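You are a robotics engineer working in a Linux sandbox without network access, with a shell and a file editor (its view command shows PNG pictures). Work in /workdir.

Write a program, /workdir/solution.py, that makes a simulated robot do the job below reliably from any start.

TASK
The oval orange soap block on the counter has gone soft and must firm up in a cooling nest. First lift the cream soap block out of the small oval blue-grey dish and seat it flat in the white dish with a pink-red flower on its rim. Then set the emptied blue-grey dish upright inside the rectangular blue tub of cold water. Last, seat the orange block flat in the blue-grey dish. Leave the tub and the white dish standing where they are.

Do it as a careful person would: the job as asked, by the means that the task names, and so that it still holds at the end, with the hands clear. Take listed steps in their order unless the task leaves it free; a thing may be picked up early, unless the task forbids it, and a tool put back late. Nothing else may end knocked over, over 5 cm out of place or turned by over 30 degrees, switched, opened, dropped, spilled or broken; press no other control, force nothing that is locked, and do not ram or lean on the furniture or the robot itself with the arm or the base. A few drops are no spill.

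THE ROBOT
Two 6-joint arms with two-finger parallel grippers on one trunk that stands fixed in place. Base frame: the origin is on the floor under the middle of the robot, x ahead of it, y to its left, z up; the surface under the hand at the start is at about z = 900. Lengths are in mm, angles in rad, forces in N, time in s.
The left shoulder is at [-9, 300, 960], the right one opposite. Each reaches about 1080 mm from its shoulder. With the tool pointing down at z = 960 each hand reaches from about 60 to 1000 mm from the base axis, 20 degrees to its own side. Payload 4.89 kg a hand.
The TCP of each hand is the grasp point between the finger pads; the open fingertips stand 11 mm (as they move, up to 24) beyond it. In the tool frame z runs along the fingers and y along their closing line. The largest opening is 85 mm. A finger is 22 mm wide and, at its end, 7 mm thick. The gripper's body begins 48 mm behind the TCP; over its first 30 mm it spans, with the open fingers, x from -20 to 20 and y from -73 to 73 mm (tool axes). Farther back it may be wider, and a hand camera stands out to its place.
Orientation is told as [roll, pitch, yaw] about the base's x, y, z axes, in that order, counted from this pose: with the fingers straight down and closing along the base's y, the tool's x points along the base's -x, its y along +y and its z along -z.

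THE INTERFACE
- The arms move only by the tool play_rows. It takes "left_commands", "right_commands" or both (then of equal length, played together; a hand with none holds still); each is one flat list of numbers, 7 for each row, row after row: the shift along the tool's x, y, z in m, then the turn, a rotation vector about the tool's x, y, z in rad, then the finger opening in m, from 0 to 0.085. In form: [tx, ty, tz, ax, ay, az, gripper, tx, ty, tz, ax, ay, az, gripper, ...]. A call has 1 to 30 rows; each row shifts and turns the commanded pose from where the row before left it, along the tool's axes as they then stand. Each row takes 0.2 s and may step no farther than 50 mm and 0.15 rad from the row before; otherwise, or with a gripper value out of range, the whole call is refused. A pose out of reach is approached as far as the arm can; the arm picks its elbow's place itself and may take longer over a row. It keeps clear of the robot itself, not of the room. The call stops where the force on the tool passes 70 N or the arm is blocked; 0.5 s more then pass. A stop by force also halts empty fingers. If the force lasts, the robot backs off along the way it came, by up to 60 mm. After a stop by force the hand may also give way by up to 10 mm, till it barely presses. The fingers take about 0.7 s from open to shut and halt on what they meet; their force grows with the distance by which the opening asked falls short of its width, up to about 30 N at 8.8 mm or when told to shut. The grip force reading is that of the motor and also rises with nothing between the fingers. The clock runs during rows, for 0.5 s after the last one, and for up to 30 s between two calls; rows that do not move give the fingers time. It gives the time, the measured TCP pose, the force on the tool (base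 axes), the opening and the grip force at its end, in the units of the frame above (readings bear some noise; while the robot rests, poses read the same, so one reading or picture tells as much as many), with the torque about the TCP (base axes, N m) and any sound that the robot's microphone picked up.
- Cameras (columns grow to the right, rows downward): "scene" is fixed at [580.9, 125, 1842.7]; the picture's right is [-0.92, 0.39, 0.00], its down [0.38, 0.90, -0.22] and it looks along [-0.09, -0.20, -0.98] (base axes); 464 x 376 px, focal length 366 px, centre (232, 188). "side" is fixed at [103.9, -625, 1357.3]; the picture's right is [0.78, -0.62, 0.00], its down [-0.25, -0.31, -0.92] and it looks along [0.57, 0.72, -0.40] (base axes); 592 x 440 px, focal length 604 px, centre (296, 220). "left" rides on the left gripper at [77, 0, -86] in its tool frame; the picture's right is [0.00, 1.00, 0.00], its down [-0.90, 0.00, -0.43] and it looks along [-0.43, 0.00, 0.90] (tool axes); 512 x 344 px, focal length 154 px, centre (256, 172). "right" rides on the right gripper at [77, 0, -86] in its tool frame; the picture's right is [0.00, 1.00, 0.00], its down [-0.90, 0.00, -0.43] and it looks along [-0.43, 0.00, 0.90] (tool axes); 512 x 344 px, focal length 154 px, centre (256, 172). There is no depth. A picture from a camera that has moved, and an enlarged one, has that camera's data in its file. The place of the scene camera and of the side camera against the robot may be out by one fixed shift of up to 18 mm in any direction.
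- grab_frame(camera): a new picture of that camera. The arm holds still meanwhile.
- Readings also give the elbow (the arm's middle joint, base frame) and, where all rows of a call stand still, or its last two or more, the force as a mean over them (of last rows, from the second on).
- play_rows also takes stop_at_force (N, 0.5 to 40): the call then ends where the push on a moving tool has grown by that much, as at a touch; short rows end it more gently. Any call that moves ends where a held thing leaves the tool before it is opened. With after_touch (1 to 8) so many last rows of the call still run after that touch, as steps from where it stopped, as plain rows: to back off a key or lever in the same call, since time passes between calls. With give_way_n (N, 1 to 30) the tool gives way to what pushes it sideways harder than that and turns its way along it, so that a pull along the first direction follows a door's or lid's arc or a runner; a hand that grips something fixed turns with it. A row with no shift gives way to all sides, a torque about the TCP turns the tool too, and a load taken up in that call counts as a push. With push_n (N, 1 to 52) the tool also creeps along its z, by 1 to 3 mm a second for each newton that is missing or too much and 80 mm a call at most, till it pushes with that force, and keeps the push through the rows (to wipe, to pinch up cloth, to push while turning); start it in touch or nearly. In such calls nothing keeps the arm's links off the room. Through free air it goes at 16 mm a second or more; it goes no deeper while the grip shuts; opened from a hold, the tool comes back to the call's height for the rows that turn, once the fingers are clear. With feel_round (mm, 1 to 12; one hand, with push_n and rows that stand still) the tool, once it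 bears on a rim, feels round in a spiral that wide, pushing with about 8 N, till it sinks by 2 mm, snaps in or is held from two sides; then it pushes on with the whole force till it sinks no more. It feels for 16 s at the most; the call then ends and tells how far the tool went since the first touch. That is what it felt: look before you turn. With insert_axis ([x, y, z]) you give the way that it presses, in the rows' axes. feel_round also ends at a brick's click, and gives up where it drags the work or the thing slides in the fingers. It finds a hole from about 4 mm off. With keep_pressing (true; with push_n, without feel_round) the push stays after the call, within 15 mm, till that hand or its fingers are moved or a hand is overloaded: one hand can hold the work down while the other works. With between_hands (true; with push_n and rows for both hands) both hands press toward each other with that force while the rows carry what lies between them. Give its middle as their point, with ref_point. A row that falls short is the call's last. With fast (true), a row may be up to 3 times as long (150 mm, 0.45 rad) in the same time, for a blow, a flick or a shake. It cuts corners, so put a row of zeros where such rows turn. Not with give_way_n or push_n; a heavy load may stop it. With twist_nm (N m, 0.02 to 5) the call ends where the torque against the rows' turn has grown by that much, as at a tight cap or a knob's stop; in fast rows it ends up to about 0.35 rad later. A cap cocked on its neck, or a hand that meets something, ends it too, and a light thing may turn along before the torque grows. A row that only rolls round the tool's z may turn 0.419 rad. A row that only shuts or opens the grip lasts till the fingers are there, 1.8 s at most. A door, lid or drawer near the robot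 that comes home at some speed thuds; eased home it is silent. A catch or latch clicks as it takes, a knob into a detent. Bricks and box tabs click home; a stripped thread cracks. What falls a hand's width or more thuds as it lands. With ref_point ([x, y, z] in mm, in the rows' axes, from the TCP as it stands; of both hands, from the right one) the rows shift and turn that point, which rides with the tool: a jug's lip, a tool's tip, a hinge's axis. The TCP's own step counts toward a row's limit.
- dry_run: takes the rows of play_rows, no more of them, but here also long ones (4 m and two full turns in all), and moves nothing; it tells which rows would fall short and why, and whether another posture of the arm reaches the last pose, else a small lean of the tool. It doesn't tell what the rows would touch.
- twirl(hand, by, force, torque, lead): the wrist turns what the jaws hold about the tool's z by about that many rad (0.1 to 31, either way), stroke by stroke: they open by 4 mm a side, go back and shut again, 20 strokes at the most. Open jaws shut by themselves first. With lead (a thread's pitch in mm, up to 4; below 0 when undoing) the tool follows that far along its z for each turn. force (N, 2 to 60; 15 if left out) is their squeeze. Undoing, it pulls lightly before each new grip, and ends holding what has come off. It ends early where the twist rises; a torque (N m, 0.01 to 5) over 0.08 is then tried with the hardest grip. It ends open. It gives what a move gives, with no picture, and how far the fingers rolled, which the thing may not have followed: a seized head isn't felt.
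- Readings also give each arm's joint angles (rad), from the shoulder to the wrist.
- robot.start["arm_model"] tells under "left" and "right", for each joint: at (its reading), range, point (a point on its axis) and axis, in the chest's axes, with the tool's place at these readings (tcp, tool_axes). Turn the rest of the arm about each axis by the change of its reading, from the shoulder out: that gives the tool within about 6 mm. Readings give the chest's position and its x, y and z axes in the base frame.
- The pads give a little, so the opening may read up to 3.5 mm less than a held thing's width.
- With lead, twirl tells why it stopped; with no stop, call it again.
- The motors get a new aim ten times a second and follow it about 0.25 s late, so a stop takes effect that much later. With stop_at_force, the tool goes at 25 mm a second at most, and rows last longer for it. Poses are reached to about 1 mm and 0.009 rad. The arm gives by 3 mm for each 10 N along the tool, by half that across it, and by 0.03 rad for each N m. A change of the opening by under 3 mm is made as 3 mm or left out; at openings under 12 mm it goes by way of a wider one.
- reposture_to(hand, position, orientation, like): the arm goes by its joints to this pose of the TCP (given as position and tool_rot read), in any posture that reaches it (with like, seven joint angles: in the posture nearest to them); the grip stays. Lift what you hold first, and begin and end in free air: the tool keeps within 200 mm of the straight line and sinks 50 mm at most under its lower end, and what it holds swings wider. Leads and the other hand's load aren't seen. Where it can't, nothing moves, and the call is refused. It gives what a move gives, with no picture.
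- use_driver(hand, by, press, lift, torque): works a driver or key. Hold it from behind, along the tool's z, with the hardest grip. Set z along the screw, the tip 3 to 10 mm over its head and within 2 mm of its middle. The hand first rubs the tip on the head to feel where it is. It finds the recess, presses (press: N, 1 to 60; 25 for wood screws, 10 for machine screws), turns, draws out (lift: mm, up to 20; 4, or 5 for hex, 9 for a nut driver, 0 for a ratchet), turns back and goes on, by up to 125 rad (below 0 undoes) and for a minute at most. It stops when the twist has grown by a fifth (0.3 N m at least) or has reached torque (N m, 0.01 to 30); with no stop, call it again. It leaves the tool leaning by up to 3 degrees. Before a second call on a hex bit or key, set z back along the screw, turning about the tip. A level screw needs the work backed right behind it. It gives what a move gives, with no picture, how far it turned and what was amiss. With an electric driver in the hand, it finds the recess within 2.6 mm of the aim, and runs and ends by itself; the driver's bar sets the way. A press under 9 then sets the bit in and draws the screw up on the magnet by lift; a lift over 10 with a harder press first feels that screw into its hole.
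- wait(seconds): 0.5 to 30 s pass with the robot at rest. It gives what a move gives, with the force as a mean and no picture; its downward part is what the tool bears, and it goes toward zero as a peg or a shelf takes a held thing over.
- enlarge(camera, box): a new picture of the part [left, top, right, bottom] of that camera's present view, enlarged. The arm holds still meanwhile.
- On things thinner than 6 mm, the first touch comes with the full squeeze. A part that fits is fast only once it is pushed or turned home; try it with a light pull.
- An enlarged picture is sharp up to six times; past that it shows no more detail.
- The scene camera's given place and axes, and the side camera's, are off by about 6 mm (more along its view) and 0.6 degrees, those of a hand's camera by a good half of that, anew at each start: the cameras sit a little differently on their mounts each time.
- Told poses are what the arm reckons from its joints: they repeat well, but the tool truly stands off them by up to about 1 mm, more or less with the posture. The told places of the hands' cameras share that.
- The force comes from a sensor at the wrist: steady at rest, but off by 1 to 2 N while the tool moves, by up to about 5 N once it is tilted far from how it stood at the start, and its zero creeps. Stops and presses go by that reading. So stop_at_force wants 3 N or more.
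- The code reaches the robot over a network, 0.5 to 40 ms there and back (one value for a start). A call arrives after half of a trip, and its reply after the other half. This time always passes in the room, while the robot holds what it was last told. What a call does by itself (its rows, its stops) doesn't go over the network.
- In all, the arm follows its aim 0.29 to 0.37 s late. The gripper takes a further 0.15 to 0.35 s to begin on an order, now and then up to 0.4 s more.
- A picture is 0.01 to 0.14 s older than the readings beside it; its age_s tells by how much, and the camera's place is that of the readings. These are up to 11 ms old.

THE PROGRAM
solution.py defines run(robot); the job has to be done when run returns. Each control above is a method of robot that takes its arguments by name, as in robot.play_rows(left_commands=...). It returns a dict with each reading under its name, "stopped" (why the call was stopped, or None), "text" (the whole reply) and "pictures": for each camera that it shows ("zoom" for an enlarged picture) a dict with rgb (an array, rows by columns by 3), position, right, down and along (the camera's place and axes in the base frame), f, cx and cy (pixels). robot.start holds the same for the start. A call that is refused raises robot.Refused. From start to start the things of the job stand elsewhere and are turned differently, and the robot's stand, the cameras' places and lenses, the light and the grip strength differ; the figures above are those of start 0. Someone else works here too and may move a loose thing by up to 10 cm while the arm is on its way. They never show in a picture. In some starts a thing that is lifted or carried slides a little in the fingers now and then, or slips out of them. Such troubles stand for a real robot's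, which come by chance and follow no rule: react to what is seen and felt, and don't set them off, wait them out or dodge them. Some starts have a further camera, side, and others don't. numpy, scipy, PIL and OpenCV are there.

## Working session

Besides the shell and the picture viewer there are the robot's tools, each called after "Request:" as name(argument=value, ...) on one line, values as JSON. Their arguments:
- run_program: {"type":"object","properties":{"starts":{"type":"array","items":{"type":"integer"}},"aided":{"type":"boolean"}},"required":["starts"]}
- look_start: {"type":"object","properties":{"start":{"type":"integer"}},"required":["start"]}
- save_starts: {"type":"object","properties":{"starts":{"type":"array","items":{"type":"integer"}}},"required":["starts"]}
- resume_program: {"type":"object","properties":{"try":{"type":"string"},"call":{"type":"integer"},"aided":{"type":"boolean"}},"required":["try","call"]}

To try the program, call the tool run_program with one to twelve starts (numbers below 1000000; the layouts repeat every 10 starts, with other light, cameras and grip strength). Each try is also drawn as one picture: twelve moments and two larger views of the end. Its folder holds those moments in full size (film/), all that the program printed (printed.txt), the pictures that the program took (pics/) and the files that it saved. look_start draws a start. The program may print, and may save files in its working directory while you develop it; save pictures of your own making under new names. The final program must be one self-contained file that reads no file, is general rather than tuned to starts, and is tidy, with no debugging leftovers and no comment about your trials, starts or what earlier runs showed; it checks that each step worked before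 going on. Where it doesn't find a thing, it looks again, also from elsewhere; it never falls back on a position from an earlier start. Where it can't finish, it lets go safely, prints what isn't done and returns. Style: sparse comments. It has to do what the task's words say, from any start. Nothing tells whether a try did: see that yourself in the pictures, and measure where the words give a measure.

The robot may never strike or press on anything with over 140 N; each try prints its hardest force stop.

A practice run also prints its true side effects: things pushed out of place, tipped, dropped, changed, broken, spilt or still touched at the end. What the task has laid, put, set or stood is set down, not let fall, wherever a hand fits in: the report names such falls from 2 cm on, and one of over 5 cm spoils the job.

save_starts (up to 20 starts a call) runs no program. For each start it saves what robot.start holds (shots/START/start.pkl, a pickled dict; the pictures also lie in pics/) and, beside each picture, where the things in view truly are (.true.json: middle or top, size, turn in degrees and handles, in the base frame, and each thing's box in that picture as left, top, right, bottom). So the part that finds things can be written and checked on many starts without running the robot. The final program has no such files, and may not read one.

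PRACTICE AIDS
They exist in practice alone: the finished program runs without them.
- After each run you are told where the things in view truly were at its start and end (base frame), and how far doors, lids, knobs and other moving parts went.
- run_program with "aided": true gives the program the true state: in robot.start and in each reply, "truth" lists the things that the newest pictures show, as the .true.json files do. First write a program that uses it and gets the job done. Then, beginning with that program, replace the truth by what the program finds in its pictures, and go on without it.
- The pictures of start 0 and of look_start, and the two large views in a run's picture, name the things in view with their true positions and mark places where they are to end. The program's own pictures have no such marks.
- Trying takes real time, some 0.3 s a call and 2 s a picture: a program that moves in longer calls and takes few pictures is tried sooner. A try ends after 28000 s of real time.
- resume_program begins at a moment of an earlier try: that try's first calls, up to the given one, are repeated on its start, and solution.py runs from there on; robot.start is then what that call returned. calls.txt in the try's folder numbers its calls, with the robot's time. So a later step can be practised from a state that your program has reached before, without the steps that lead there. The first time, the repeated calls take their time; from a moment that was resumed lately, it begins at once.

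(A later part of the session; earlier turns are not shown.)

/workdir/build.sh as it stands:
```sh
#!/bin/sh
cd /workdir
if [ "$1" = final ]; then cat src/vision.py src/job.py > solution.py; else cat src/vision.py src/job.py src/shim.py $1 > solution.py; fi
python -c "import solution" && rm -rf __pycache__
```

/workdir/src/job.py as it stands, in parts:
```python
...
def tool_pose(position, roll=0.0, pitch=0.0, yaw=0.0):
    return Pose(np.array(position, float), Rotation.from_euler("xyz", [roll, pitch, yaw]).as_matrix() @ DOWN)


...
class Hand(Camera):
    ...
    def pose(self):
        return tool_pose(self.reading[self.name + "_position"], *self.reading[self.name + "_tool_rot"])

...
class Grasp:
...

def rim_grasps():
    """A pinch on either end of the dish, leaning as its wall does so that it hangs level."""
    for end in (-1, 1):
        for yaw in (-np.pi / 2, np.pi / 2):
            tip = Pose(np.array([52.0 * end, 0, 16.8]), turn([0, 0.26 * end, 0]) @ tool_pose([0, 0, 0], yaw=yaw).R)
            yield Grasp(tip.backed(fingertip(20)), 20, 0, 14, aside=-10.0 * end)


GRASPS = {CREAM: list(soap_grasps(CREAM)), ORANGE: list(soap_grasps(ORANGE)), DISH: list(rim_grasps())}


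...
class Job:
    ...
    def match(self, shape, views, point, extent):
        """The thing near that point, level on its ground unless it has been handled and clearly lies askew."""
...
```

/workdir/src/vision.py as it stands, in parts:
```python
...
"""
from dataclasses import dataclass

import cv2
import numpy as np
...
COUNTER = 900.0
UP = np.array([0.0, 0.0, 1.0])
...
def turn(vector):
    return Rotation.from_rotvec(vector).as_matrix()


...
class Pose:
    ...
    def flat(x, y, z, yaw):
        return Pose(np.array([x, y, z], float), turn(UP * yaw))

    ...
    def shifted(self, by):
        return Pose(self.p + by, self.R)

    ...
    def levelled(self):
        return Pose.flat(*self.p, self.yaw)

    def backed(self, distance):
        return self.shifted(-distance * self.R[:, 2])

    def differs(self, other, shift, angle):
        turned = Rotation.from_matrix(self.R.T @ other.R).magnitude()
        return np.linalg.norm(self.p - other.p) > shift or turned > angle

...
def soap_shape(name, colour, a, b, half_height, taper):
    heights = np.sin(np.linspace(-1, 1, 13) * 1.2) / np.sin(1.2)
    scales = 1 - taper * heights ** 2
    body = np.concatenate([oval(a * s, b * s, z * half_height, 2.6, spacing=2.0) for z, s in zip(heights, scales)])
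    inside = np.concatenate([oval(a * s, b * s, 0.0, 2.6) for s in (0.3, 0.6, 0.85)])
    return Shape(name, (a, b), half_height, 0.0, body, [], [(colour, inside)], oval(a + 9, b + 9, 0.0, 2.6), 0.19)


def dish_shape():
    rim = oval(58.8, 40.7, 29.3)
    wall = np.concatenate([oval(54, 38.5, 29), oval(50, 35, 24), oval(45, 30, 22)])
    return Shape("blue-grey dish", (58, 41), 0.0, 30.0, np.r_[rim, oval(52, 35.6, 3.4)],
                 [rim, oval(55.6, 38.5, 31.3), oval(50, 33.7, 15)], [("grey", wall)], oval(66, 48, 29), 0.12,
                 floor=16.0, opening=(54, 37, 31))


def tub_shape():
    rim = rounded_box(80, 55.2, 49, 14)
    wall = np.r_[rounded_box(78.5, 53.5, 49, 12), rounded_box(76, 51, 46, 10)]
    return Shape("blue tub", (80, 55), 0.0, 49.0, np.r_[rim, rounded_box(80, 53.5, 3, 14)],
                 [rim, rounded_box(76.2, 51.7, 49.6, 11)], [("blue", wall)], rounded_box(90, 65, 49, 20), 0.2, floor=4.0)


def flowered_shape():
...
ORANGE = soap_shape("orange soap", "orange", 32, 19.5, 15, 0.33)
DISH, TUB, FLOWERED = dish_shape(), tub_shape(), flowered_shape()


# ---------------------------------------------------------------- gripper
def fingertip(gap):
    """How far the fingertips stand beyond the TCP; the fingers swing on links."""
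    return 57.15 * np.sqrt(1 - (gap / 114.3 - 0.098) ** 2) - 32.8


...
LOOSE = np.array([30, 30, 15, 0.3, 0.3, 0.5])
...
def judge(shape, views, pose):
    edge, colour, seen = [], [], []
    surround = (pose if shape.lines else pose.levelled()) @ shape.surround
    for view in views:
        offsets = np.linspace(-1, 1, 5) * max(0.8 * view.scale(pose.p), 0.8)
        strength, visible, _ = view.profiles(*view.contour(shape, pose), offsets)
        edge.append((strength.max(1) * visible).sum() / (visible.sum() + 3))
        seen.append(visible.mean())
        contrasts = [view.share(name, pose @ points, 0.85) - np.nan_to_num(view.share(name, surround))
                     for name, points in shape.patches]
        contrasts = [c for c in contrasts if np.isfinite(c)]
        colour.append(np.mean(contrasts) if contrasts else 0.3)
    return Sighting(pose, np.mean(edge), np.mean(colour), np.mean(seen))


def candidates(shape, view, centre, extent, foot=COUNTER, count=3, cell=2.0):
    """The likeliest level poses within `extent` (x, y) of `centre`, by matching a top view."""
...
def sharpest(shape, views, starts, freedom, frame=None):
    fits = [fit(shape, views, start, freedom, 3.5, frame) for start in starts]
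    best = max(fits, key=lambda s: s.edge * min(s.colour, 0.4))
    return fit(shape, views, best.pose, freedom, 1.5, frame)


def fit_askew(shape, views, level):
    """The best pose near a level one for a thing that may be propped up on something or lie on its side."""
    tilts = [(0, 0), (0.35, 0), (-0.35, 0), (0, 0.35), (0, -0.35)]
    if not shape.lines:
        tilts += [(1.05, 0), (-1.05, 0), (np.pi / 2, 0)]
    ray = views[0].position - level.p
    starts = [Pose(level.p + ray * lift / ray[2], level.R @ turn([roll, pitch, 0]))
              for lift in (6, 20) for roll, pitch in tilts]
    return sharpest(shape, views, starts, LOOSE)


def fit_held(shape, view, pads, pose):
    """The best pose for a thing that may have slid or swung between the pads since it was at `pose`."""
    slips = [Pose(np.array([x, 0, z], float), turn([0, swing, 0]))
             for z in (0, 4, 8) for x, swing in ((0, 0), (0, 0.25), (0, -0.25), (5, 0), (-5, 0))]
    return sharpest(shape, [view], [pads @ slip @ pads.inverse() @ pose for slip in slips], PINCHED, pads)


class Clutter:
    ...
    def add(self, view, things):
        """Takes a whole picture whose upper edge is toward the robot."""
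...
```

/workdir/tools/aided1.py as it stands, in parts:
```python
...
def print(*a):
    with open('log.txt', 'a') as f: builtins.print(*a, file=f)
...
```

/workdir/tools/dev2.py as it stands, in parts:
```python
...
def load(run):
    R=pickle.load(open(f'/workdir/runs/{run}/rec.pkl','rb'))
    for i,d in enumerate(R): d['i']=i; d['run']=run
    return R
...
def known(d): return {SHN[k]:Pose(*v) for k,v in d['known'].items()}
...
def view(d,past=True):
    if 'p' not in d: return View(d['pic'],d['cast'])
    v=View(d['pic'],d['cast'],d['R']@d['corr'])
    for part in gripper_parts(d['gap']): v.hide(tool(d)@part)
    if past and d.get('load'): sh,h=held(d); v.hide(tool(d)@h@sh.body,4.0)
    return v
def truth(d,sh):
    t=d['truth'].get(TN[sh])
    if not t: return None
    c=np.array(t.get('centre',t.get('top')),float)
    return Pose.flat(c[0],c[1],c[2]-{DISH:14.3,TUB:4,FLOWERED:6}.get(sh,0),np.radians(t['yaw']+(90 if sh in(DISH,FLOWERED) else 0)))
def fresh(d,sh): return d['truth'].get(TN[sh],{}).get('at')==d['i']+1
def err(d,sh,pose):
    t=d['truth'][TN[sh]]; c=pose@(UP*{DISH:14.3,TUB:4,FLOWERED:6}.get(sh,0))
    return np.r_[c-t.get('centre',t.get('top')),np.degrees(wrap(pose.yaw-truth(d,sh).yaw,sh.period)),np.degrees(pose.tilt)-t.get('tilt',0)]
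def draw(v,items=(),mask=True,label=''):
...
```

View /workdir/runs/023_start212/film.png

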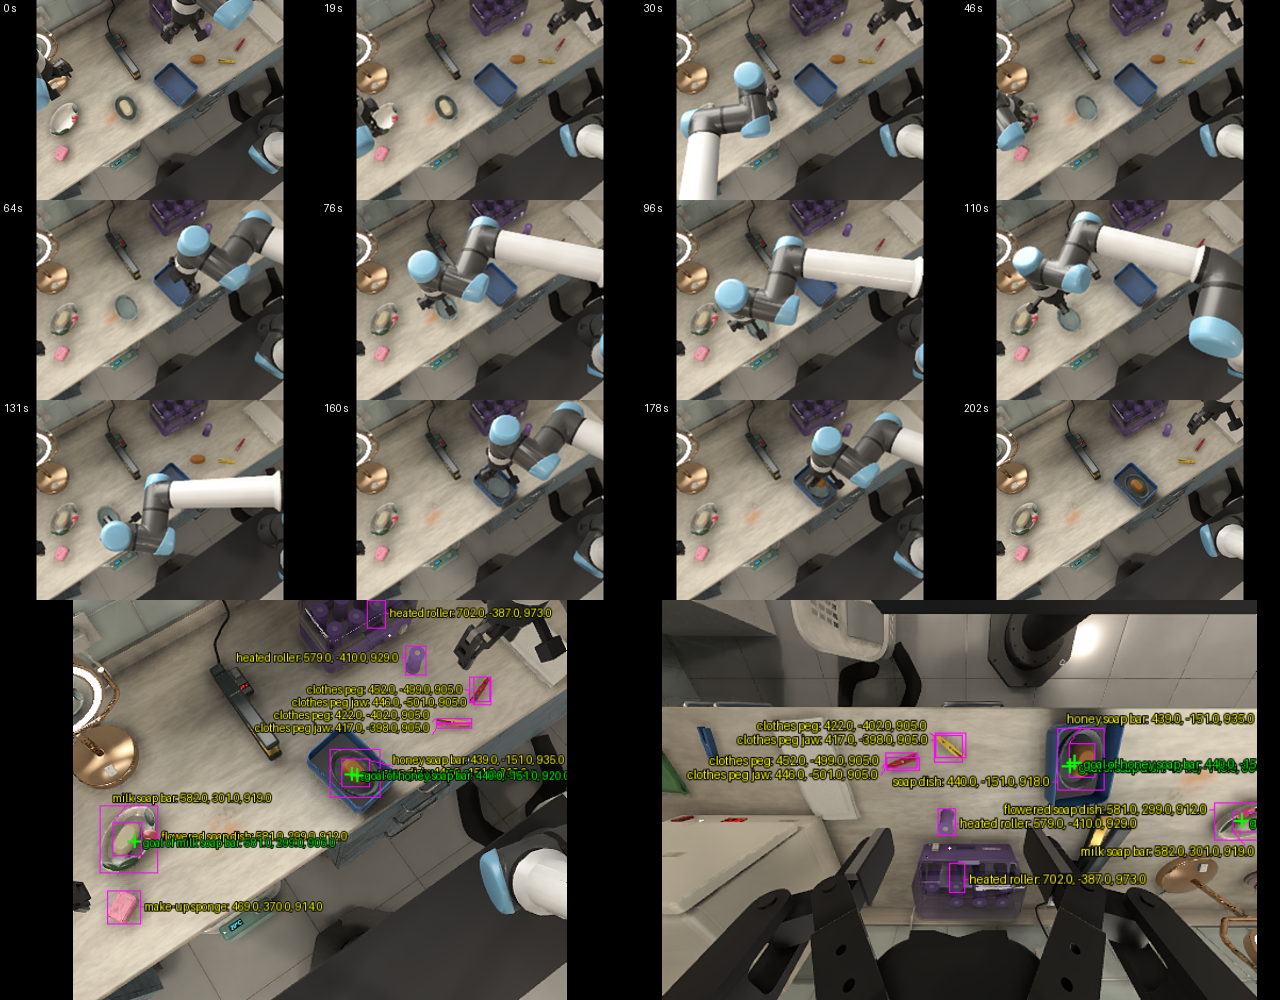

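```bash
cd /workdir; cat tools/dev2.py; cat tools/w4.py; cat src/stage_drop.py; grep -nE "blue-grey" runs/022_start48/log.txt | awk '$2>60' | cut -c1-170 | head -50
```

```text
import sys,types,pickle,glob,time,numpy as np,cv2
sys.path.insert(0,'/workdir/tools')
from mont import mont
M=types.ModuleType('sol'); sys.modules['sol']=M
import os
SRC=os.environ.get("SRC","/workdir/src")
exec(open(SRC+"/vision.py").read()+open(SRC+"/job.py").read(),M.__dict__)
from sol import *
SHN={s.name:s for s in (CREAM,ORANGE,DISH,TUB,FLOWERED)}
TN={CREAM: 'milk soap bar', ORANGE: 'honey soap bar', DISH: 'soap dish', TUB: 'tablet tub', FLOWERED: 'flower dish'}
def load(run):
    R=pickle.load(open(f'/workdir/runs/{run}/rec.pkl','rb'))
    for i,d in enumerate(R): d['i']=i; d['run']=run
    return R
def tool(d): return Pose(d['p'],d['R'])
def known(d): return {SHN[k]:Pose(*v) for k,v in d['known'].items()}
def held(d): return d.get('load') and (SHN[d['load'][0]],Pose(*d['load'][1:]))
def view(d,past=True):
    if 'p' not in d: return View(d['pic'],d['cast'])
    v=View(d['pic'],d['cast'],d['R']@d['corr'])
    for part in gripper_parts(d['gap']): v.hide(tool(d)@part)
    if past and d.get('load'): sh,h=held(d); v.hide(tool(d)@h@sh.body,4.0)
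    return v
def truth(d,sh):
    t=d['truth'].get(TN[sh])
    if not t: return None
    c=np.array(t.get('centre',t.get('top')),float)
    return Pose.flat(c[0],c[1],c[2]-{DISH:14.3,TUB:4,FLOWERED:6}.get(sh,0),np.radians(t['yaw']+(90 if sh in(DISH,FLOWERED) else 0)))
def fresh(d,sh): return d['truth'].get(TN[sh],{}).get('at')==d['i']+1
def err(d,sh,pose):
    t=d['truth'][TN[sh]]; c=pose@(UP*{DISH:14.3,TUB:4,FLOWERED:6}.get(sh,0))
    return np.r_[c-t.get('centre',t.get('top')),np.degrees(wrap(pose.yaw-truth(d,sh).yaw,sh.period)),np.degrees(pose.tilt)-t.get('tilt',0)]
def draw(v,items=(),mask=True,label=''):
    im=np.clip(v.rgb*min(2.5,210/np.percentile(v.rgb,95)),0,255).astype(np.uint8).copy()
    if mask:
        cs,_=cv2.findContours((v.visible<0.5).astype(np.uint8),cv2.RETR_LIST,cv2.CHAIN_APPROX_NONE); cv2.drawContours(im,cs,-1,(0,255,255),1)
    for sh,pose,col in items:
        for u in v.project(v.contour(sh,pose)[0]): cv2.circle(im,(int(u[0]),int(u[1])),0,col,-1)
    cv2.putText(im,label,(4,16),0,.55,(255,255,0),2)
    return im
import sys; sys.path.insert(0,'/workdir/tools')
from dev2 import *
# two-view decision on recorded pairs: consecutive locate pictures, and calibration pairs of the flat things
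for run in sorted(x.split('/')[-2] for x in glob.glob('/workdir/runs/0[12][0-9]*/rec.pkl')):
    if run[:3] not in ('016','020'): continue
    R=load(run)
    for a,d in zip(R,R[1:]):
        last=d['tag'].split('/')[-1]
        for sh in (CREAM,ORANGE):
            if last=='locate:'+sh.name.split()[0] and a['tag']==d['tag'] and d['zoom'] and a['zoom'] and tool(a).differs(tool(d),999,0.5):
                j=Job.__new__(Job); j.known=known(d); tp=truth(d,sh); vs=[view(a),view(d)]
                lv=fit(sh,vs,search(sh,vs[0],tp.p[:2],(40,40),j.ground(sh,tp.p))[0].pose); ak=fit_askew(sh,vs,lv.pose)
                print(run[4:],d['i'],'tt',d['truth'][TN[sh]].get('tilt',0),'ratio %.2f t%d'%(ak.edge/lv.edge,np.degrees(ak.pose.tilt)))

# staged drops near the rim of each vessel (development only)
_lower = Job.lower
_dropped = {}
def _staged(self, vessel, place):
    hand = self.hand; thing = hand.load[0]
    if thing in _dropped or thing not in _WHICH: return _lower(self, vessel, place)
    _dropped[thing] = 1
    rng = np.random.default_rng(int(1e4 * abs(hand.correction).sum()) + len(_dropped))
    way = (self.known[thing].p - self.known[vessel].p) * [1, 1, 0]; way /= np.linalg.norm(way)
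    d = rng.uniform(*{CREAM: (25, 65), DISH: (25, 90), ORANGE: (22, 70)}[thing])
    hand.move(hand.pose.shifted(way * d), 22.0)
    squeeze = hand.opening
    hand.grip(hand.gap + 12); hand.play([np.zeros(6)] * 5); hand.grip(squeeze)
    _log('SOUND staged drop', thing.name, round(d))
    return False
Job.lower = _staged
_WHICH = (CREAM, DISH, ORANGE)
39: 112.9    #37 match (blue-grey) -> [480.5 120.9 900.0 y-0.4 t0.0] s0.38 e0.46 c0.83 v1.00 ERR [0.5 0.9 0.3] y-0.4 tt0
61: 153.3    #52 match (blue-grey) -> [480.7 121.5 900.0 y-0.4 t0.0] s0.39 e0.47 c0.83 v1.00 ERR [0.7 1.5 0.3] y-0.4 tt0
62: 153.3   #53 plan (blue-grey blue) -> (G3 3.1) pick [10, 10, 7, 7] put [4, 237, 242, 24, 24, 242, 237, 4]
63: 161.4     #54 still_there (blue-grey) -> False  known ERR [ -4.6 -40.4  -2.1] y1.5 tt0
64: 161.4    #54 reach (blue-grey G3) -> False gap 19.8 [550.6 120.7 983.4][ 0.3 -0.   1.6]
65: 161.4   #54 pick (blue-grey G3) -> False gap 19.8 [550.6 120.7 983.4][ 0.3 -0.   1.6]
67: 168.8    #57 match (blue-grey) -> [490.2 197.0 900.0 y-3.3 t0.0] s0.42 e0.49 c0.86 v1.00 ERR [0.2 0.  0.3] y-0.3 tt0
68: 169.9    #58 match (blue-grey) -> [490.2 198.0 900.0 y176.3 t0.0] s0.40 e0.47 c0.86 v1.00 ERR [0.2 1.  0.3] y-0.7 tt0
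69: 169.9   #59 plan (blue-grey blue) -> (G3 3.1) pick [10, 19, 9, 10] put [4, 236, 241, 22, 22, 241, 236, 4]
70: 178.1     #60 still_there (blue-grey) -> True  known ERR [0.2 1.  0.3] y-0.7 tt0
71: 180.7     #61 still_there (blue-grey) -> True  known ERR [0.2 1.  0.3] y-0.7 tt0
72: 180.7    #61 reach (blue-grey G3) -> True gap 20.1 [432.8 201.4 940.7][ 0.3  0.  -1.6]
73: 182.2   #61 pick (blue-grey G3) -> True gap 5.7 [432.6 201.3 940.9][ 0.3 -0.  -1.6]
75: 194.5    SOUND staged drop blue-grey dish 72
80: 200.9    #65 match (blue-grey) -> [510.1 44.9 900.0 y143.3 t0.0] s0.03 e0.13 c0.23 v1.00 ERR [ 38.1 -11.1 -19.7] y35.3 tt65
81: 200.9      #67 match (blue-grey) -> [676.8 -14.0 900.0 y167.8 t0.0] s0.03 e0.16 c0.21 v0.82 ERR [204.8 -70.  -19.7] y59.8 tt65
82: 200.9      #68 match (blue-grey) -> [510.7 45.3 900.0 y136.6 t0.0] s0.03 e0.13 c0.24 v1.00 ERR [ 38.7 -10.7 -19.7] y28.6 tt65
83: 200.9      #69 match (blue-grey) -> [509.9 46.1 900.0 y135.9 t0.0] s0.03 e0.13 c0.26 v1.00 ERR [ 37.9  -9.9 -19.7] y27.9 tt65
84: 200.9      #70 match (blue-grey) -> [676.8 -14.3 900.0 y166.0 t0.0] s0.04 e0.17 c0.22 v0.81 ERR [204.8 -70.3 -19.7] y58.0 tt65
85: 200.9     #70 spot (left blue-grey) -> False 
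86: 200.9      #72 match (blue-grey) -> [676.6 -14.2 900.0 y165.9 t0.0] s0.04 e0.16 c0.22 v0.82 ERR [204.6 -70.2 -19.7] y57.9 tt65
87: 200.9      #73 match (blue-grey) -> [510.6 45.3 900.0 y136.5 t0.0] s0.03 e0.13 c0.24 v1.00 ERR [ 38.6 -10.7 -19.7] y28.5 tt65
88: 200.9      #74 match (blue-grey) -> [509.2 46.2 900.0 y137.8 t0.0] s0.03 e0.14 c0.24 v1.00 ERR [ 37.2  -9.8 -19.7] y29.8 tt65
89: 200.9     #74 spot (left blue-grey) -> False 
90: 200.9      #76 match (blue-grey) -> [854.1 313.9 900.0 y51.3 t0.0] s0.05 e0.28 c0.17 v0.71 ERR [382.1 257.9 -19.7] y-56.7 tt65
91: 200.9      #77 match (blue-grey) -> [512.8 -7.0 900.0 y65.8 t0.0] s0.02 e0.24 c0.07 v1.00 ERR [ 40.8 -63.  -19.7] y-42.2 tt65
92: 200.9      #78 match (blue-grey) -> [458.2 306.1 972.9 y157.8 t36.2] s0.06 e0.37 c0.15 v1.00 ERR [ -8.3 256.5  50.4] y49.8 tt65
93: 200.9      #79 match (blue-grey) -> [306.6 -319.6 900.0 y96.8 t0.0] s0.04 e0.17 c0.23 v1.00 ERR [-165.4 -375.6  -19.7] y-11.2 tt65
94: 200.9      #80 match (blue-grey) -> [281.8 -314.9 910.6 y153.5 t41.6] s0.07 e0.25 c0.26 v1.00 ERR [-181.8 -366.5  -12.7] y45.5 tt65
95: 200.9     #80 spot (scene blue-grey) -> False 
96: 207.0      #82 match (blue-grey) -> [490.9 64.9 918.7 y114.0 t41.6] s0.20 e0.29 c0.71 v1.00 ERR [ 9.4  8.2 -4.6] y6.0 tt65
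97: 207.0    #82 find (blue-grey) -> None gap 85.1 [ 500.5  229.9 1191.1][ 0.  -0.2  0. ]
98: 209.6    #83 match (blue-grey) -> [485.6 58.2 900.0 y122.4 t0.0] s0.05 e0.16 c0.30 v1.00 ERR [ 13.6   2.2 -19.7] y14.4 tt65
99: 209.6      #85 match (blue-grey) -> [485.3 58.5 900.0 y121.3 t0.0] s0.05 e0.16 c0.31 v1.00 ERR [ 13.3   2.5 -19.7] y13.3 tt65
100: 209.6      #86 match (blue-grey) -> [656.3 -11.1 900.0 y6.7 t0.0] s0.04 e0.17 c0.22 v0.78 ERR [184.3 -67.1 -19.7] y78.7 tt65
101: 209.6      #87 match (blue-grey) -> [655.3 -10.8 900.0 y3.1 t0.0] s0.04 e0.17 c0.22 v0.79 ERR [183.3 -66.8 -19.7] y75.1 tt65
102: 209.6     #87 spot (left blue-grey) -> False 
103: 209.6      #89 match (blue-grey) -> [485.4 58.1 900.0 y123.4 t0.0] s0.05 e0.16 c0.31 v1.00 ERR [ 13.4   2.1 -19.7] y15.4 tt65
104: 209.6      #90 match (blue-grey) -> [655.8 -10.9 900.0 y4.3 t0.0] s0.04 e0.17 c0.22 v0.79 ERR [183.8 -66.9 -19.7] y76.3 tt65
105: 209.6      #91 match (blue-grey) -> [691.7 -11.7 900.0 y9.2 t0.0] s0.02 e0.16 c0.12 v1.00 ERR [219.7 -67.7 -19.7] y81.2 tt65
106: 209.6      #92 match (blue-grey) -> [485.7 58.0 900.0 y123.0 t0.0] s0.04 e0.16 c0.28 v1.00 ERR [ 13.7   2.  -19.7] y15.0 tt65
107: 209.6     #92 spot (left blue-grey) -> False 
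108: 209.6      #94 match (blue-grey) -> [847.1 321.3 926.0 y69.4 t14.8] s0.07 e0.35 c0.20 v0.61 ERR [373.7 262.    5.8] y-38.6 tt65
109: 209.6      #95 match (blue-grey) -> [576.1 50.0 900.0 y135.0 t0.0] s0.02 e0.27 c0.08 v1.00 ERR [104.1  -6.  -19.7] y27.0 tt65
110: 209.6      #96 match (blue-grey) -> [306.1 -320.6 900.0 y98.9 t0.0] s0.04 e0.17 c0.22 v1.00 ERR [-165.9 -376.6  -19.7] y-9.1 tt65
111: 209.6      #97 match (blue-grey) -> [310.7 -329.1 905.7 y106.4 t16.9] s0.05 e0.20 c0.23 v1.00 ERR [-163.6 -381.6  -14.7] y-1.6 tt65
112: 209.6     #97 spot (scene blue-grey) -> False 
113: 215.8      #99 match (blue-grey) -> [492.3 61.3 915.5 y119.0 t45.3] s0.20 e0.28 c0.70 v1.00 ERR [10.2  6.2 -8.4] y11.0 tt65
114: 215.8    #99 find (blue-grey) -> None gap 85.1 [ 499.7  230.3 1190.5][-0.  -0.2  0. ]
115: 219.1    #100 match (blue-grey) -> [488.4 55.3 911.0 y123.4 t43.9] s0.20 e0.27 c0.74 v1.00 ERR [  6.6  -1.9 -12.7] y15.4 tt65
```

```bash
cd /workdir; cat > tools/s1.py <<'E'
import sys; sys.path.insert(0,'/workdir/tools')
from dev2 import *
R=load('022_start48')
ims=[]
for i in (65,82,83,99,100,101):
    d=R[i]; v=view(d); t=d['truth']['soap dish']
    print(i,d['tag'][-30:],d['zoom'],t.get('centre'),t.get('yaw'),t.get('tilt'),[k for k in t])
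    ims.append(draw(v,[],label=str(i)))
ims=[cv2.resize(im,(512,400)) for im in ims]
cv2.imwrite('/workdir/out/m.png',np.vstack([np.hstack(ims[:3]),np.hstack(ims[3:])])[...,::-1])
E
python tools/s1.py; grep -n "" runs/022_start48/calls.txt | awk -F'[: ]+' '$0 ~ /19[0-9]\.|20[0-9]\./' | cut -c1-120 | head -20
```

```text
65 lue-grey:blue/locate:blue-grey True [472.0, 56.0, 934.0] -162.0 65 ['name', 'centre', 'size', 'yaw', 'tilt', 'foot_top_z', 'at']
82 /find:blue-grey/spot:blue-grey True [472.0, 56.0, 934.0] -162.0 65 ['name', 'centre', 'size', 'yaw', 'tilt', 'foot_top_z', 'at']
83 lue-grey:blue/locate:blue-grey True [472.0, 56.0, 934.0] -162.0 65 ['name', 'centre', 'size', 'yaw', 'tilt', 'foot_top_z', 'at']
99 /find:blue-grey/spot:blue-grey True [472.0, 56.0, 934.0] -162.0 65 ['name', 'centre', 'size', 'yaw', 'tilt', 'foot_top_z', 'at']
100 lue-grey:blue/locate:blue-grey True [472.0, 56.0, 934.0] -162.0 65 ['name', 'centre', 'size', 'yaw', 'tilt', 'foot_top_z', 'at']
101 lue-grey:blue/locate:blue-grey True [472.0, 56.0, 934.0] -162.0 65 ['name', 'centre', 'size', 'yaw', 'tilt', 'foot_top_z', 'at']
142:142 190.3 s play_rows
143:143 191.6 s play_rows
144:144 193.2 s play_rows
145:145 194.5 s play_rows
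146:146 195.7 s play_rows
147:147 197.4 s play_rows
148:148 199.4 s play_rows
149:149 199.5 s enlarge
150:150 199.6 s grab_frame
151:151 200.9 s play_rows
152:152 200.9 s enlarge
153:153 201.2 s grab_frame
154:154 201.4 s enlarge
155:155 201.6 s enlarge
156:156 201.9 s enlarge
157:157 202.2 s enlarge
158:158 202.4 s enlarge
159:159 202.6 s enlarge
160:160 202.9 s enlarge
161:161 203.1 s enlarge
```

View /workdir/out/m.png

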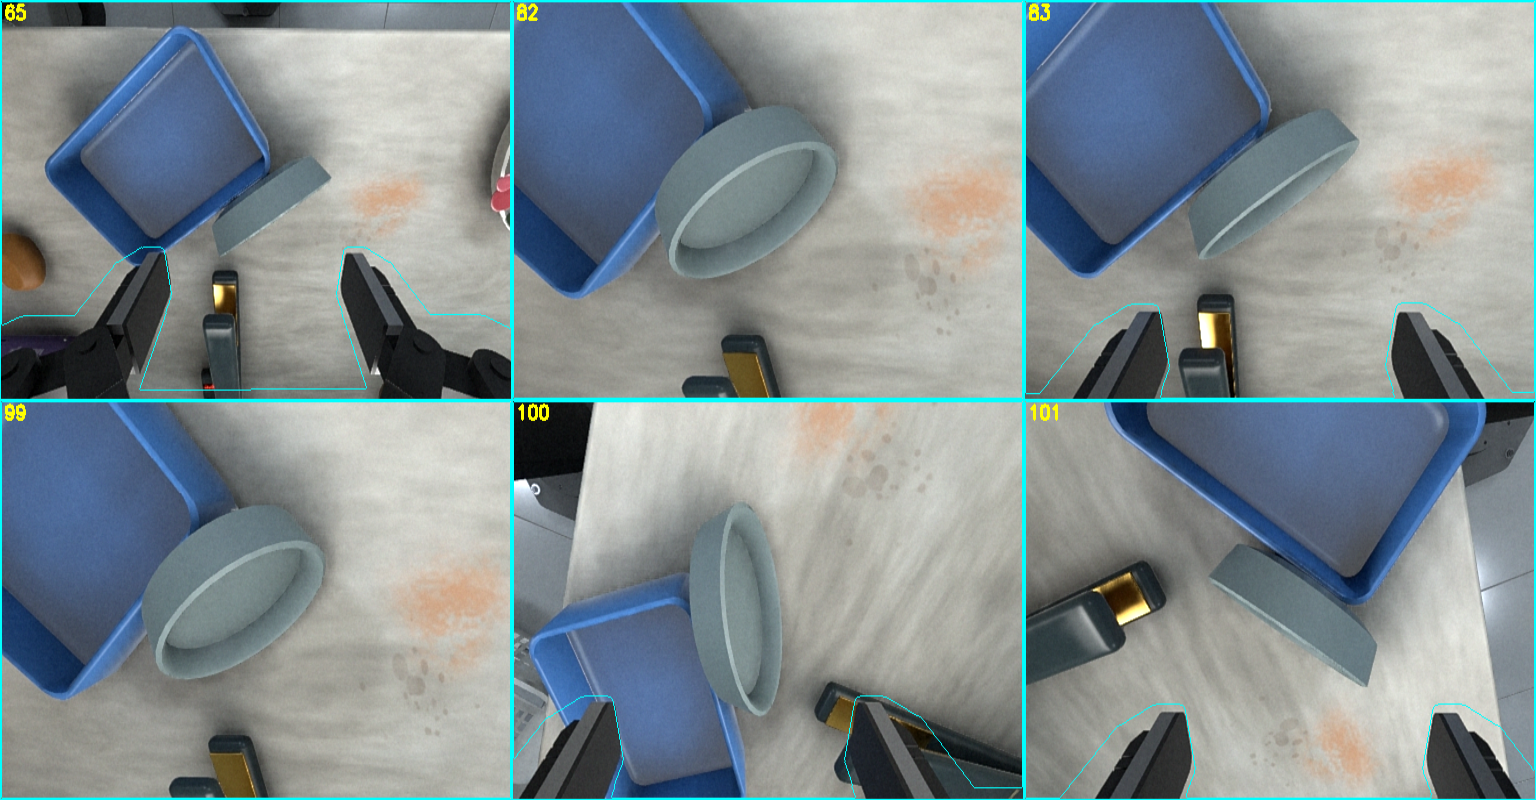

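```bash
cd /workdir; cp -r src out/src_v3; python - <<'E'
import re
v=open('src/vision.py').read()
v=v.replace('''DISH, TUB, FLOWERED = dish_shape(), tub_shape(), flowered_shape()
''','''DISH, TUB, FLOWERED = dish_shape(), tub_shape(), flowered_shape()
DISH_ON_EDGE = soap_shape("dish on its long side, roughly", "grey", 56, 24, 38, 0.0)
''')
old=v[v.index('def fit_askew'):v.index('def fit_held')]
new='''def fit_askew(shape, views, level):
    """The best pose near a level one for a thing that may be propped up on something or lie on its side."""
    tilts = [(0, 0), (0.35, 0), (-0.35, 0), (0, 0.35), (0, -0.35)]
    if not shape.lines:
        tilts += [(1.05, 0), (-1.05, 0), (np.pi / 2, 0)]
    ray = views[0].position - level.p
    starts = [Pose(level.p + ray * lift / ray[2], level.R @ turn([roll, pitch, 0]))
              for lift in (6, 20) for roll, pitch in tilts]
    if shape is DISH:
        middle = candidates(DISH_ON_EDGE, views[0], level.p[:2], (50, 50), level.p[2], 1)[0]
        starts += [Pose(middle.p, middle.R @ turn([roll, 0, 0])) @ Pose.flat(0, 0, -15, 0)
                   for roll in (-1.3, -1.0, -0.7, 0.7, 1.0, 1.3)]
    return sharpest(shape, views, starts, LOOSE)


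'''
v=v.replace(old,new)
open('src/vision.py','w').write(v)
j=open('src/job.py').read()
old=j[j.index('def rim_grasps'):j.index('GRASPS = ')]
new='''def rim_grasps():
    """A pinch on either end of the dish, leaning as its wall does; the slanting ones are for a dish on its side."""
    for slant, end, yaw in product((0, -0.55, 0.55), (-1, 1), (-np.pi / 2, np.pi / 2)):
        R = turn([0, 0.26 * end, 0]) @ turn([slant, 0, 0]) @ tool_pose([0, 0, 0], yaw=yaw).R
        depth = (14.7 - 11 * abs(np.sin(slant))) / np.cos(slant)
        tool = Pose(np.array([55.8 * end, 0, 31]), R).backed(fingertip(20) - depth)
        yield Grasp(tool, 20, 0, 14, aside=-10.0 * end, penalty=60 * abs(slant))


'''
j=j.replace(old,new)
open('src/job.py','w').write(j)
v=open('src/vision.py').read().replace('from dataclasses import dataclass\n','from dataclasses import dataclass\nfrom itertools import product\n')
open('src/vision.py','w').write(v)
E
cat > tools/s1.py <<'E'
import sys; sys.path.insert(0,'/workdir/tools')
from dev2 import *
R=load('022_start48')
ims=[]
for ii in ((65,),(82,),(83,),(100,),(101,),(83,100),(100,101),(65,101)):
    d=R[ii[0]]; vs=[view(R[i]) for i in ii]
    j=Job.__new__(Job); j.known=known(d); j.handled={DISH}
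    t=time.time(); s=j.match(DISH,vs,j.known[DISH].p,60)
    print(ii,'%.2f e%.2f c%.2f'%(s.score,s.edge,s.colour),err(d,DISH,s.pose).round(1),'%.2fs'%(time.time()-t))
    ims.append(draw(vs[0],[(DISH,s.pose,(255,0,0))],label=str(ii)))
ims=[cv2.resize(im,(400,312)) for im in ims]
cv2.imwrite('/workdir/out/m.png',np.vstack([np.hstack(ims[:4]),np.hstack(ims[4:])])[...,::-1])
E
python tools/s1.py
```

```text
(65,) 0.08 e0.44 c0.19 [-6.3  3.5  4.3 -2.2 -2.8] 0.42s
(82,) 0.30 e0.47 c0.63 [  3.2  -3.9 -15.6  11.3  -1.7] 0.43s
(83,) 0.21 e0.45 c0.47 [-0.6  1.5 -3.8 10.4 -1.5] 0.39s
(100,) 0.29 e0.43 c0.67 [-0.7 -1.6 -7.7 11.7 -0.9] 0.41s
(101,) 0.11 e0.44 c0.24 [-3.7 -0.8  5.   8.8 -1.3] 0.43s
(83, 100) 0.21 e0.41 c0.51 [-1.2 -0.1 -0.4 15.  -0.9] 0.70s
(100, 101) 0.18 e0.40 c0.44 [-1.4 -0.2 -0.8 14.5 -1. ] 0.69s
(65, 101) 0.10 e0.41 c0.24 [-3.7 -0.6  4.6  9.  -1.7] 0.63s
```

View /workdir/out/m.png

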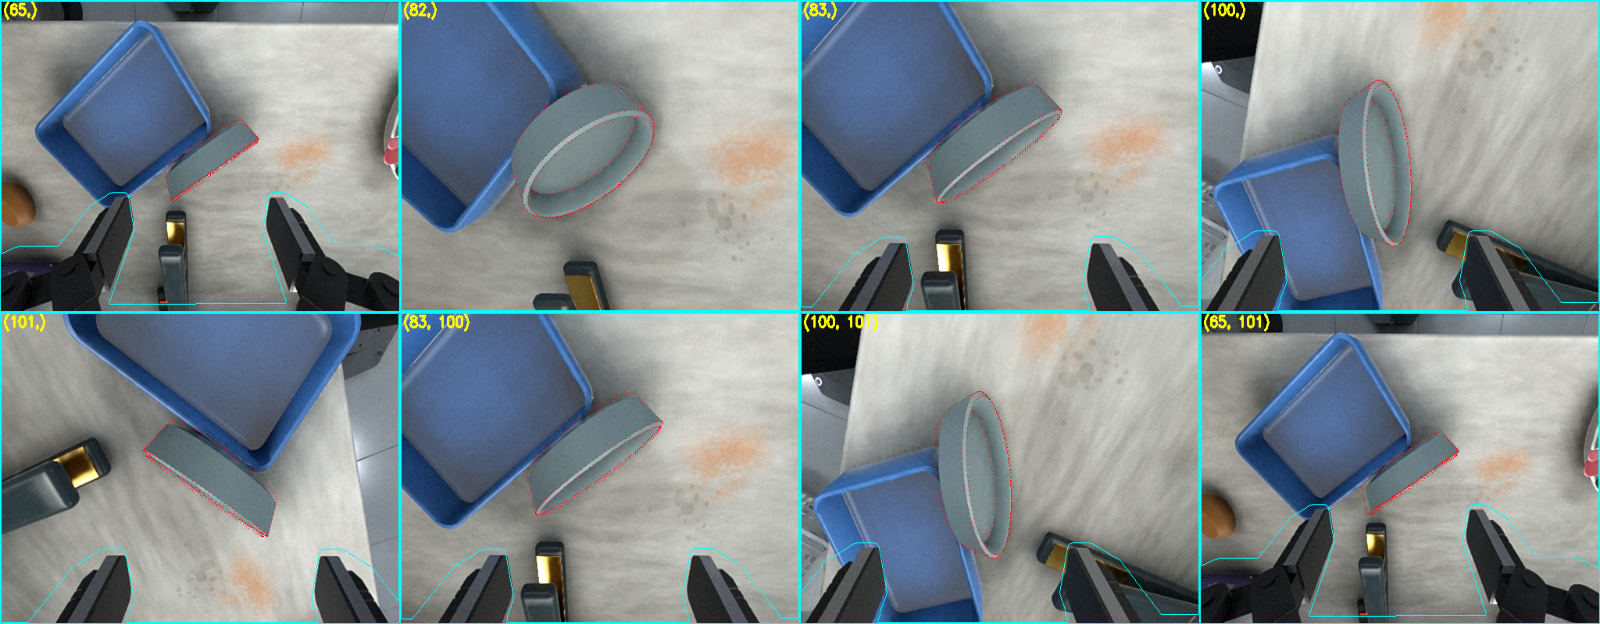

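```bash
cd /workdir; python - <<'E'
v=open('src/vision.py').read()
v=v.replace('''    surround = (pose if shape.lines else pose.levelled()) @ shape.surround
''','''    surround = Pose.flat(*pose @ (shape.level * UP), pose.yaw) @ (shape.surround - shape.level * UP)
''')
open('src/vision.py','w').write(v)
E
python tools/s1.py
cat > tools/s2.py <<'E'
import sys; sys.path.insert(0,'/workdir/tools')
from dev2 import *
from multiprocessing import Pool
def one(run):
    out=[]
    R=load(run)
    for a,d in zip(R,R[1:]):
        last=d['tag'].split('/')[-1]
        if last=='locate:blue-grey' and d['zoom'] and fresh(d,DISH) and 'p' in d and abs(d['corr']).sum()>0:
            vs=[view(a),view(d)] if a['tag']==d['tag'] and a['zoom'] and tool(a).differs(tool(d),999,0.5) else [view(d)]
            j=Job.__new__(Job); j.known=known(d); j.handled={DISH}
            s=j.match(DISH,vs,truth(d,DISH).p,60)
            out.append((run,d['i'],len(vs),d['truth']['soap dish'].get('tilt',0),s.score,*err(d,DISH,s.pose)))
    return out
if __name__=='__main__':
    runs=sorted(x.split('/')[-2] for x in glob.glob('/workdir/runs/0[12][0-9]*/rec.pkl') if x.split('/')[-2][:3] in ('015','016','018','019','020','021','022'))
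    with Pool(os.cpu_count()) as p: res=sum(p.map(one,runs),[])
    pickle.dump(res,open(sys.argv[1],'wb')); print(len(res))
E
nproc; time python tools/s2.py out/s2_new.pkl; SRC=/workdir/out/src_v3 python tools/s2.py out/s2_old.pkl
python - <<'E'
import pickle,numpy as np
a=pickle.load(open('/workdir/out/s2_old.pkl','rb')); b=pickle.load(open('/workdir/out/s2_new.pkl','rb'))
def bad(r): return np.abs(r[5:8]).max()>5 or abs(r[9])>8 or r[4]<0.12
print('bad old',sum(map(bad,a)),'new',sum(map(bad,b)),'flat',sum(r[3]<3 for r in a))
for x,y in zip(a,b):
    if bad(x) or bad(y): print(x[0],x[1],x[2],'tt',x[3],'| old %.2f'%x[4],np.round(x[5:],0),'| new %.2f'%y[4],np.round(y[5:],0))
E
```

```text
(65,) 0.35 e0.44 c0.79 [-6.3  3.5  4.3 -2.2 -2.8] 0.41s
(82,) 0.33 e0.47 c0.71 [  3.2  -3.9 -15.6  11.3  -1.7] 0.40s
(83,) 0.38 e0.45 c0.84 [-0.6  1.5 -3.8 10.4 -1.5] 0.39s
(100,) 0.31 e0.43 c0.72 [-0.7 -1.6 -7.7 11.7 -0.9] 0.43s
(101,) 0.37 e0.44 c0.84 [-3.7 -0.8  5.   8.7 -1.3] 0.44s
(83, 100) 0.33 e0.41 c0.80 [-1.2 -0.1 -0.4 15.  -0.9] 0.69s
(100, 101) 0.32 e0.40 c0.80 [-1.4 -0.2 -0.8 14.5 -1. ] 0.66s
(65, 101) 0.34 e0.41 c0.82 [-3.7 -0.6  4.6  9.  -1.7] 0.69s
2
188
188
bad old 16 new 9 flat 168
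022_start43 57 2 tt 18 | old 0.13 [ 12.  -3. -13.  10.  -7.] | new 0.14 [ 12.  -3. -13.  10.  -7.]
022_start43 60 1 tt 18 | old 0.24 [  7.   4. -18.   5. -10.] | new 0.24 [  7.   4. -18.   5. -10.]
022_start43 61 1 tt 18 | old 0.14 [ 29.  20. -48. -14. -18.] | new 0.14 [ 29.  20. -48. -14. -18.]
022_start43 62 1 tt 18 | old 0.24 [  6.   3. -15.  -2.  -7.] | new 0.25 [  6.   3. -15.  -2.  -7.]
022_start43 63 2 tt 18 | old 0.19 [  3.   2. -15.   1.  -9.] | new 0.20 [  3.   2. -15.   1.  -9.]
022_start46 49 1 tt 34 | old 0.19 [ -0.  -1. -11.   1. -12.] | new 0.19 [ -0.  -1. -11.   1. -12.]
022_start46 50 2 tt 34 | old 0.19 [ -1.  -0. -11.   4. -13.] | new 0.31 [-1. -0. -1.  6. -1.]
022_start48 65 1 tt 65 | old 0.03 [ 37.  -4. -19.  17. -42.] | new 0.35 [-8.  4.  6. -4. -2.]
022_start48 83 1 tt 65 | old 0.05 [ 14.   2. -20.  14. -65.] | new 0.38 [-1.  1. -4. 11. -2.]
022_start48 100 1 tt 65 | old 0.20 [  7.  -2. -13.  15. -21.] | new 0.31 [-1. -2. -8. 12. -1.]
022_start48 101 2 tt 65 | old 0.07 [  6.  -3. -18.  15. -22.] | new 0.32 [-1. -0. -1. 14. -1.]
022_start48 119 1 tt 65 | old 0.04 [ 10.  16. -20.  11. -65.] | new 0.35 [-3.  0.  2. 10. -2.]
022_start48 133 1 tt 65 | old 0.05 [ 14.   2. -20.  14. -65.] | new 0.38 [-1.  1. -4. 10. -1.]
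022_start48 149 1 tt 65 | old 0.20 [  7.  -2. -14.  15. -23.] | new 0.31 [-0. -2. -8. 12. -1.]
022_start48 150 2 tt 65 | old 0.07 [  7.  -3. -17.  16. -23.] | new 0.32 [-1. -0. -1. 14. -1.]
022_start48 167 1 tt 65 | old 0.04 [ 10.  15. -20.  12. -65.] | new 0.35 [-3. -0.  2. 10. -2.]
real	0m44.596s
user	1m24.895s
sys	0m0.993s
```

```bash
cd /workdir; cat > tools/s3.py <<'E'
import sys; sys.path.insert(0,'/workdir/tools')
from dev2 import *
R=load('022_start43')
ims=[]
for ii in ((56,),(57,),(56,57),(60,),(61,),(62,),(63,),(62,63)):
    d=R[ii[0]]; vs=[view(R[i]) for i in ii]
    j=Job.__new__(Job); j.known=known(d); j.handled={DISH}
    t=time.time(); s=j.match(DISH,vs,truth(d,DISH).p,60)
    print(ii,d['tag'][-20:],d['truth']['soap dish']['centre'],'%.2f e%.2f c%.2f'%(s.score,s.edge,s.colour),err(d,DISH,s.pose).round(1),'%.2fs'%(time.time()-t))
    ims.append(draw(vs[0],[(DISH,s.pose,(255,0,0))],label=str(ii)))
ims=[cv2.resize(im,(400,312)) for im in ims]
cv2.imwrite('/workdir/out/m.png',np.vstack([np.hstack(ims[:4]),np.hstack(ims[4:])])[...,::-1])
E
python tools/s3.py
```

```text
(56,) lue/locate:blue-grey [652.0, -94.0, 962.0] 0.31 e0.43 c0.72 [ 3.1 -1.3  0.6  8.   3.7] 0.39s
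(57,) lue/locate:blue-grey [652.0, -94.0, 962.0] 0.14 e0.32 c0.44 [ 27.3  23.2 -47.7  -6.6 -18. ] 0.41s
(56, 57) lue/locate:blue-grey [652.0, -94.0, 962.0] 0.14 e0.27 c0.52 [ 11.7  -3.  -13.1  10.3  -7.3] 0.66s
(60,) lue/locate:blue-grey [652.0, -94.0, 962.0] 0.24 e0.37 c0.65 [  6.8   4.  -17.9   4.8  -9.6] 0.41s
(61,) lue/locate:blue-grey [652.0, -94.0, 962.0] 0.14 e0.32 c0.44 [ 28.9  20.2 -47.7 -13.6 -18. ] 0.39s
(62,) lue/locate:blue-grey [652.0, -94.0, 962.0] 0.25 e0.38 c0.67 [  6.    3.3 -14.7  -2.3  -6.9] 0.42s
(63,) lue/locate:blue-grey [652.0, -94.0, 962.0] 0.26 e0.43 c0.60 [ 5.4 -4.9 -5.3  2.6 -1.8] 0.41s
(62, 63) lue/locate:blue-grey [652.0, -94.0, 962.0] 0.20 e0.35 c0.57 [  2.6   1.5 -15.    1.3  -8.6] 0.65s
```

View /workdir/out/m.png

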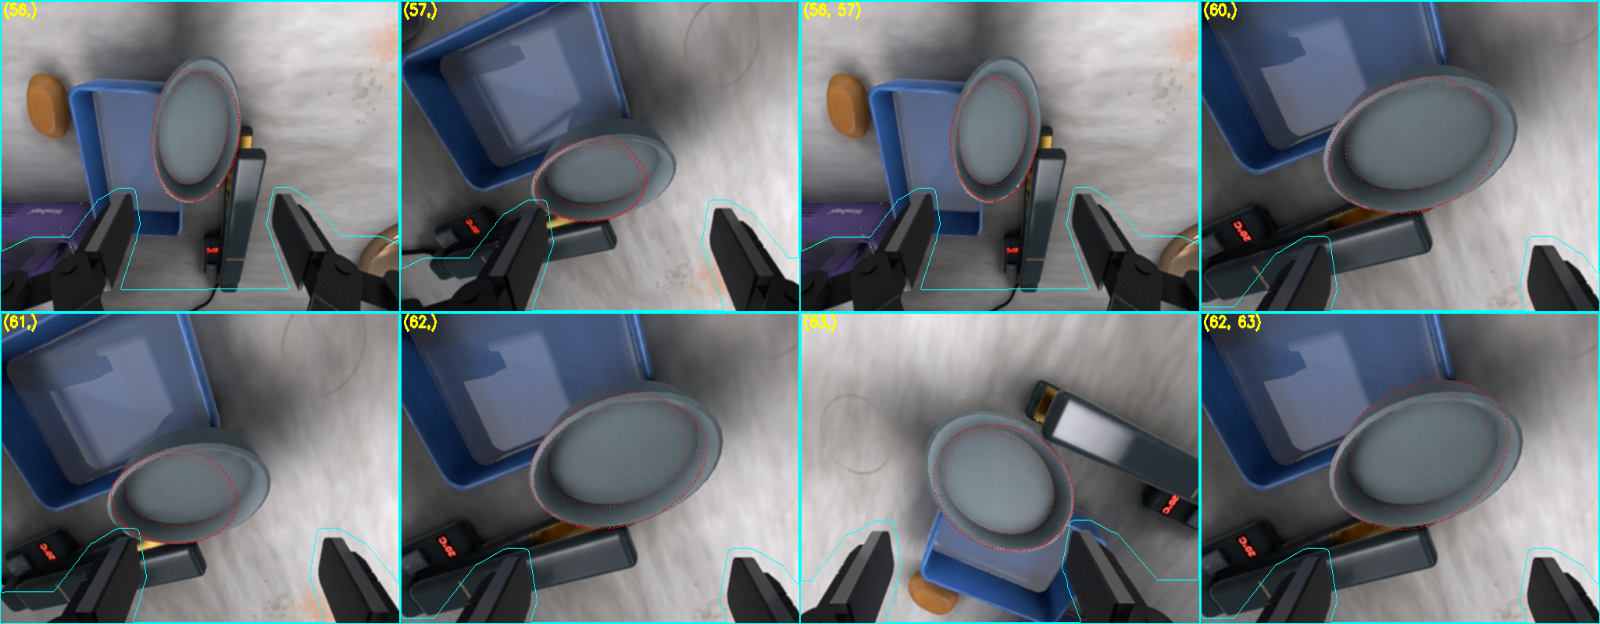

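```bash
cd /workdir; python - <<'E'
v=open('src/vision.py').read()
old=v[v.index('def fit_askew'):v.index('def fit_held')]
new='''def fit_askew(shape, views, level):
    """The best pose near a level one for a thing that may be propped up on something or lie on its side."""
    tilts = [(0, 0), (0.35, 0), (-0.35, 0), (0, 0.35), (0, -0.35)]
    ray = views[0].position - level.p
    seeds, starts = [level.shifted(ray * lift / ray[2]) for lift in (6, 20)], []
    if shape is DISH:
        seeds += candidates(DISH, views[0], level.p[:2], (50, 50), COUNTER + TUB.level - 4, 1)
        middle = candidates(DISH_ON_EDGE, views[0], level.p[:2], (50, 50), level.p[2], 1)[0]
        starts += [Pose(middle.p, middle.R @ turn([roll, 0, 0])) @ Pose.flat(0, 0, -15, 0)
                   for roll in (-1.3, -1.0, -0.7, 0.7, 1.0, 1.3)]
    else:
        tilts += [(1.05, 0), (-1.05, 0), (np.pi / 2, 0)]
    starts += [Pose(seed.p, seed.R @ turn([roll, pitch, 0])) for seed in seeds for roll, pitch in tilts]
    return sharpest(shape, views, starts, LOOSE)


'''
open('src/vision.py','w').write(v.replace(old,new))
E
python tools/s3.py; python tools/s2.py out/s2_new.pkl
python - <<'E'
import pickle,numpy as np
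a=pickle.load(open('/workdir/out/s2_old.pkl','rb')); b=pickle.load(open('/workdir/out/s2_new.pkl','rb'))
def bad(r): return np.abs(r[5:8]).max()>5 or abs(r[9])>8 or r[4]<0.12
print('bad old',sum(map(bad,a)),'new',sum(map(bad,b)),'flat',sum(r[3]<3 for r in a))
for x,y in zip(a,b):
    if bad(y): print(x[0],x[1],x[2],'tt',x[3],'| old %.2f'%x[4],np.round(x[5:],0),'| new %.2f'%y[4],np.round(y[5:],0))
E
```

```text
(56,) lue/locate:blue-grey [652.0, -94.0, 962.0] 0.39 e0.48 c0.81 [-1.1 -0.6 -2.5 -0.8 -2.6] 0.52s
(57,) lue/locate:blue-grey [652.0, -94.0, 962.0] 0.38 e0.50 c0.76 [-1.4 -1.3 -1.4 -3.1 -0.6] 0.52s
(56, 57) lue/locate:blue-grey [652.0, -94.0, 962.0] 0.38 e0.49 c0.78 [-1.3 -0.9 -1.8 -1.  -1.5] 0.83s
(60,) lue/locate:blue-grey [652.0, -94.0, 962.0] 0.41 e0.52 c0.79 [-0.7 -2.  -0.   0.8 -0.4] 0.55s
(61,) lue/locate:blue-grey [652.0, -94.0, 962.0] 0.38 e0.50 c0.76 [-1.3 -1.4 -1.5 -2.8 -0.7] 0.52s
(62,) lue/locate:blue-grey [652.0, -94.0, 962.0] 0.41 e0.51 c0.79 [-0.8 -2.1  0.4  0.5 -0.4] 0.55s
(63,) lue/locate:blue-grey [652.0, -94.0, 962.0] 0.36 e0.51 c0.70 [-1.3 -0.6 -0.3  0.6  0.5] 0.52s
(62, 63) lue/locate:blue-grey [652.0, -94.0, 962.0] 0.39 e0.51 c0.77 [-1.  -1.3 -1.3 -0.4 -1.4] 0.87s
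188
bad old 16 new 4 flat 168
022_start46 49 1 tt 34 | old 0.19 [ -0.  -1. -11.   1. -12.] | new 0.19 [ -0.  -1. -11.   1. -12.]
022_start48 65 1 tt 65 | old 0.03 [ 37.  -4. -19.  17. -42.] | new 0.35 [-8.  4.  6. -4. -2.]
022_start48 100 1 tt 65 | old 0.20 [  7.  -2. -13.  15. -21.] | new 0.31 [-1. -2. -8. 12. -1.]
022_start48 149 1 tt 65 | old 0.20 [  7.  -2. -14.  15. -23.] | new 0.31 [-0. -2. -8. 12. -1.]
```

```bash
cd /workdir; cat > src/test_handled.py <<'E'

_i2 = Job.__init__
def _i3(self, robot):
    _i2(self, robot); self.handled.add(DISH); self.unsettled.add(DISH)
Job.__init__ = _i3
STEPS = STEPS[1:]
E
./build.sh src/test_handled.py
```

```text
(no output)
```

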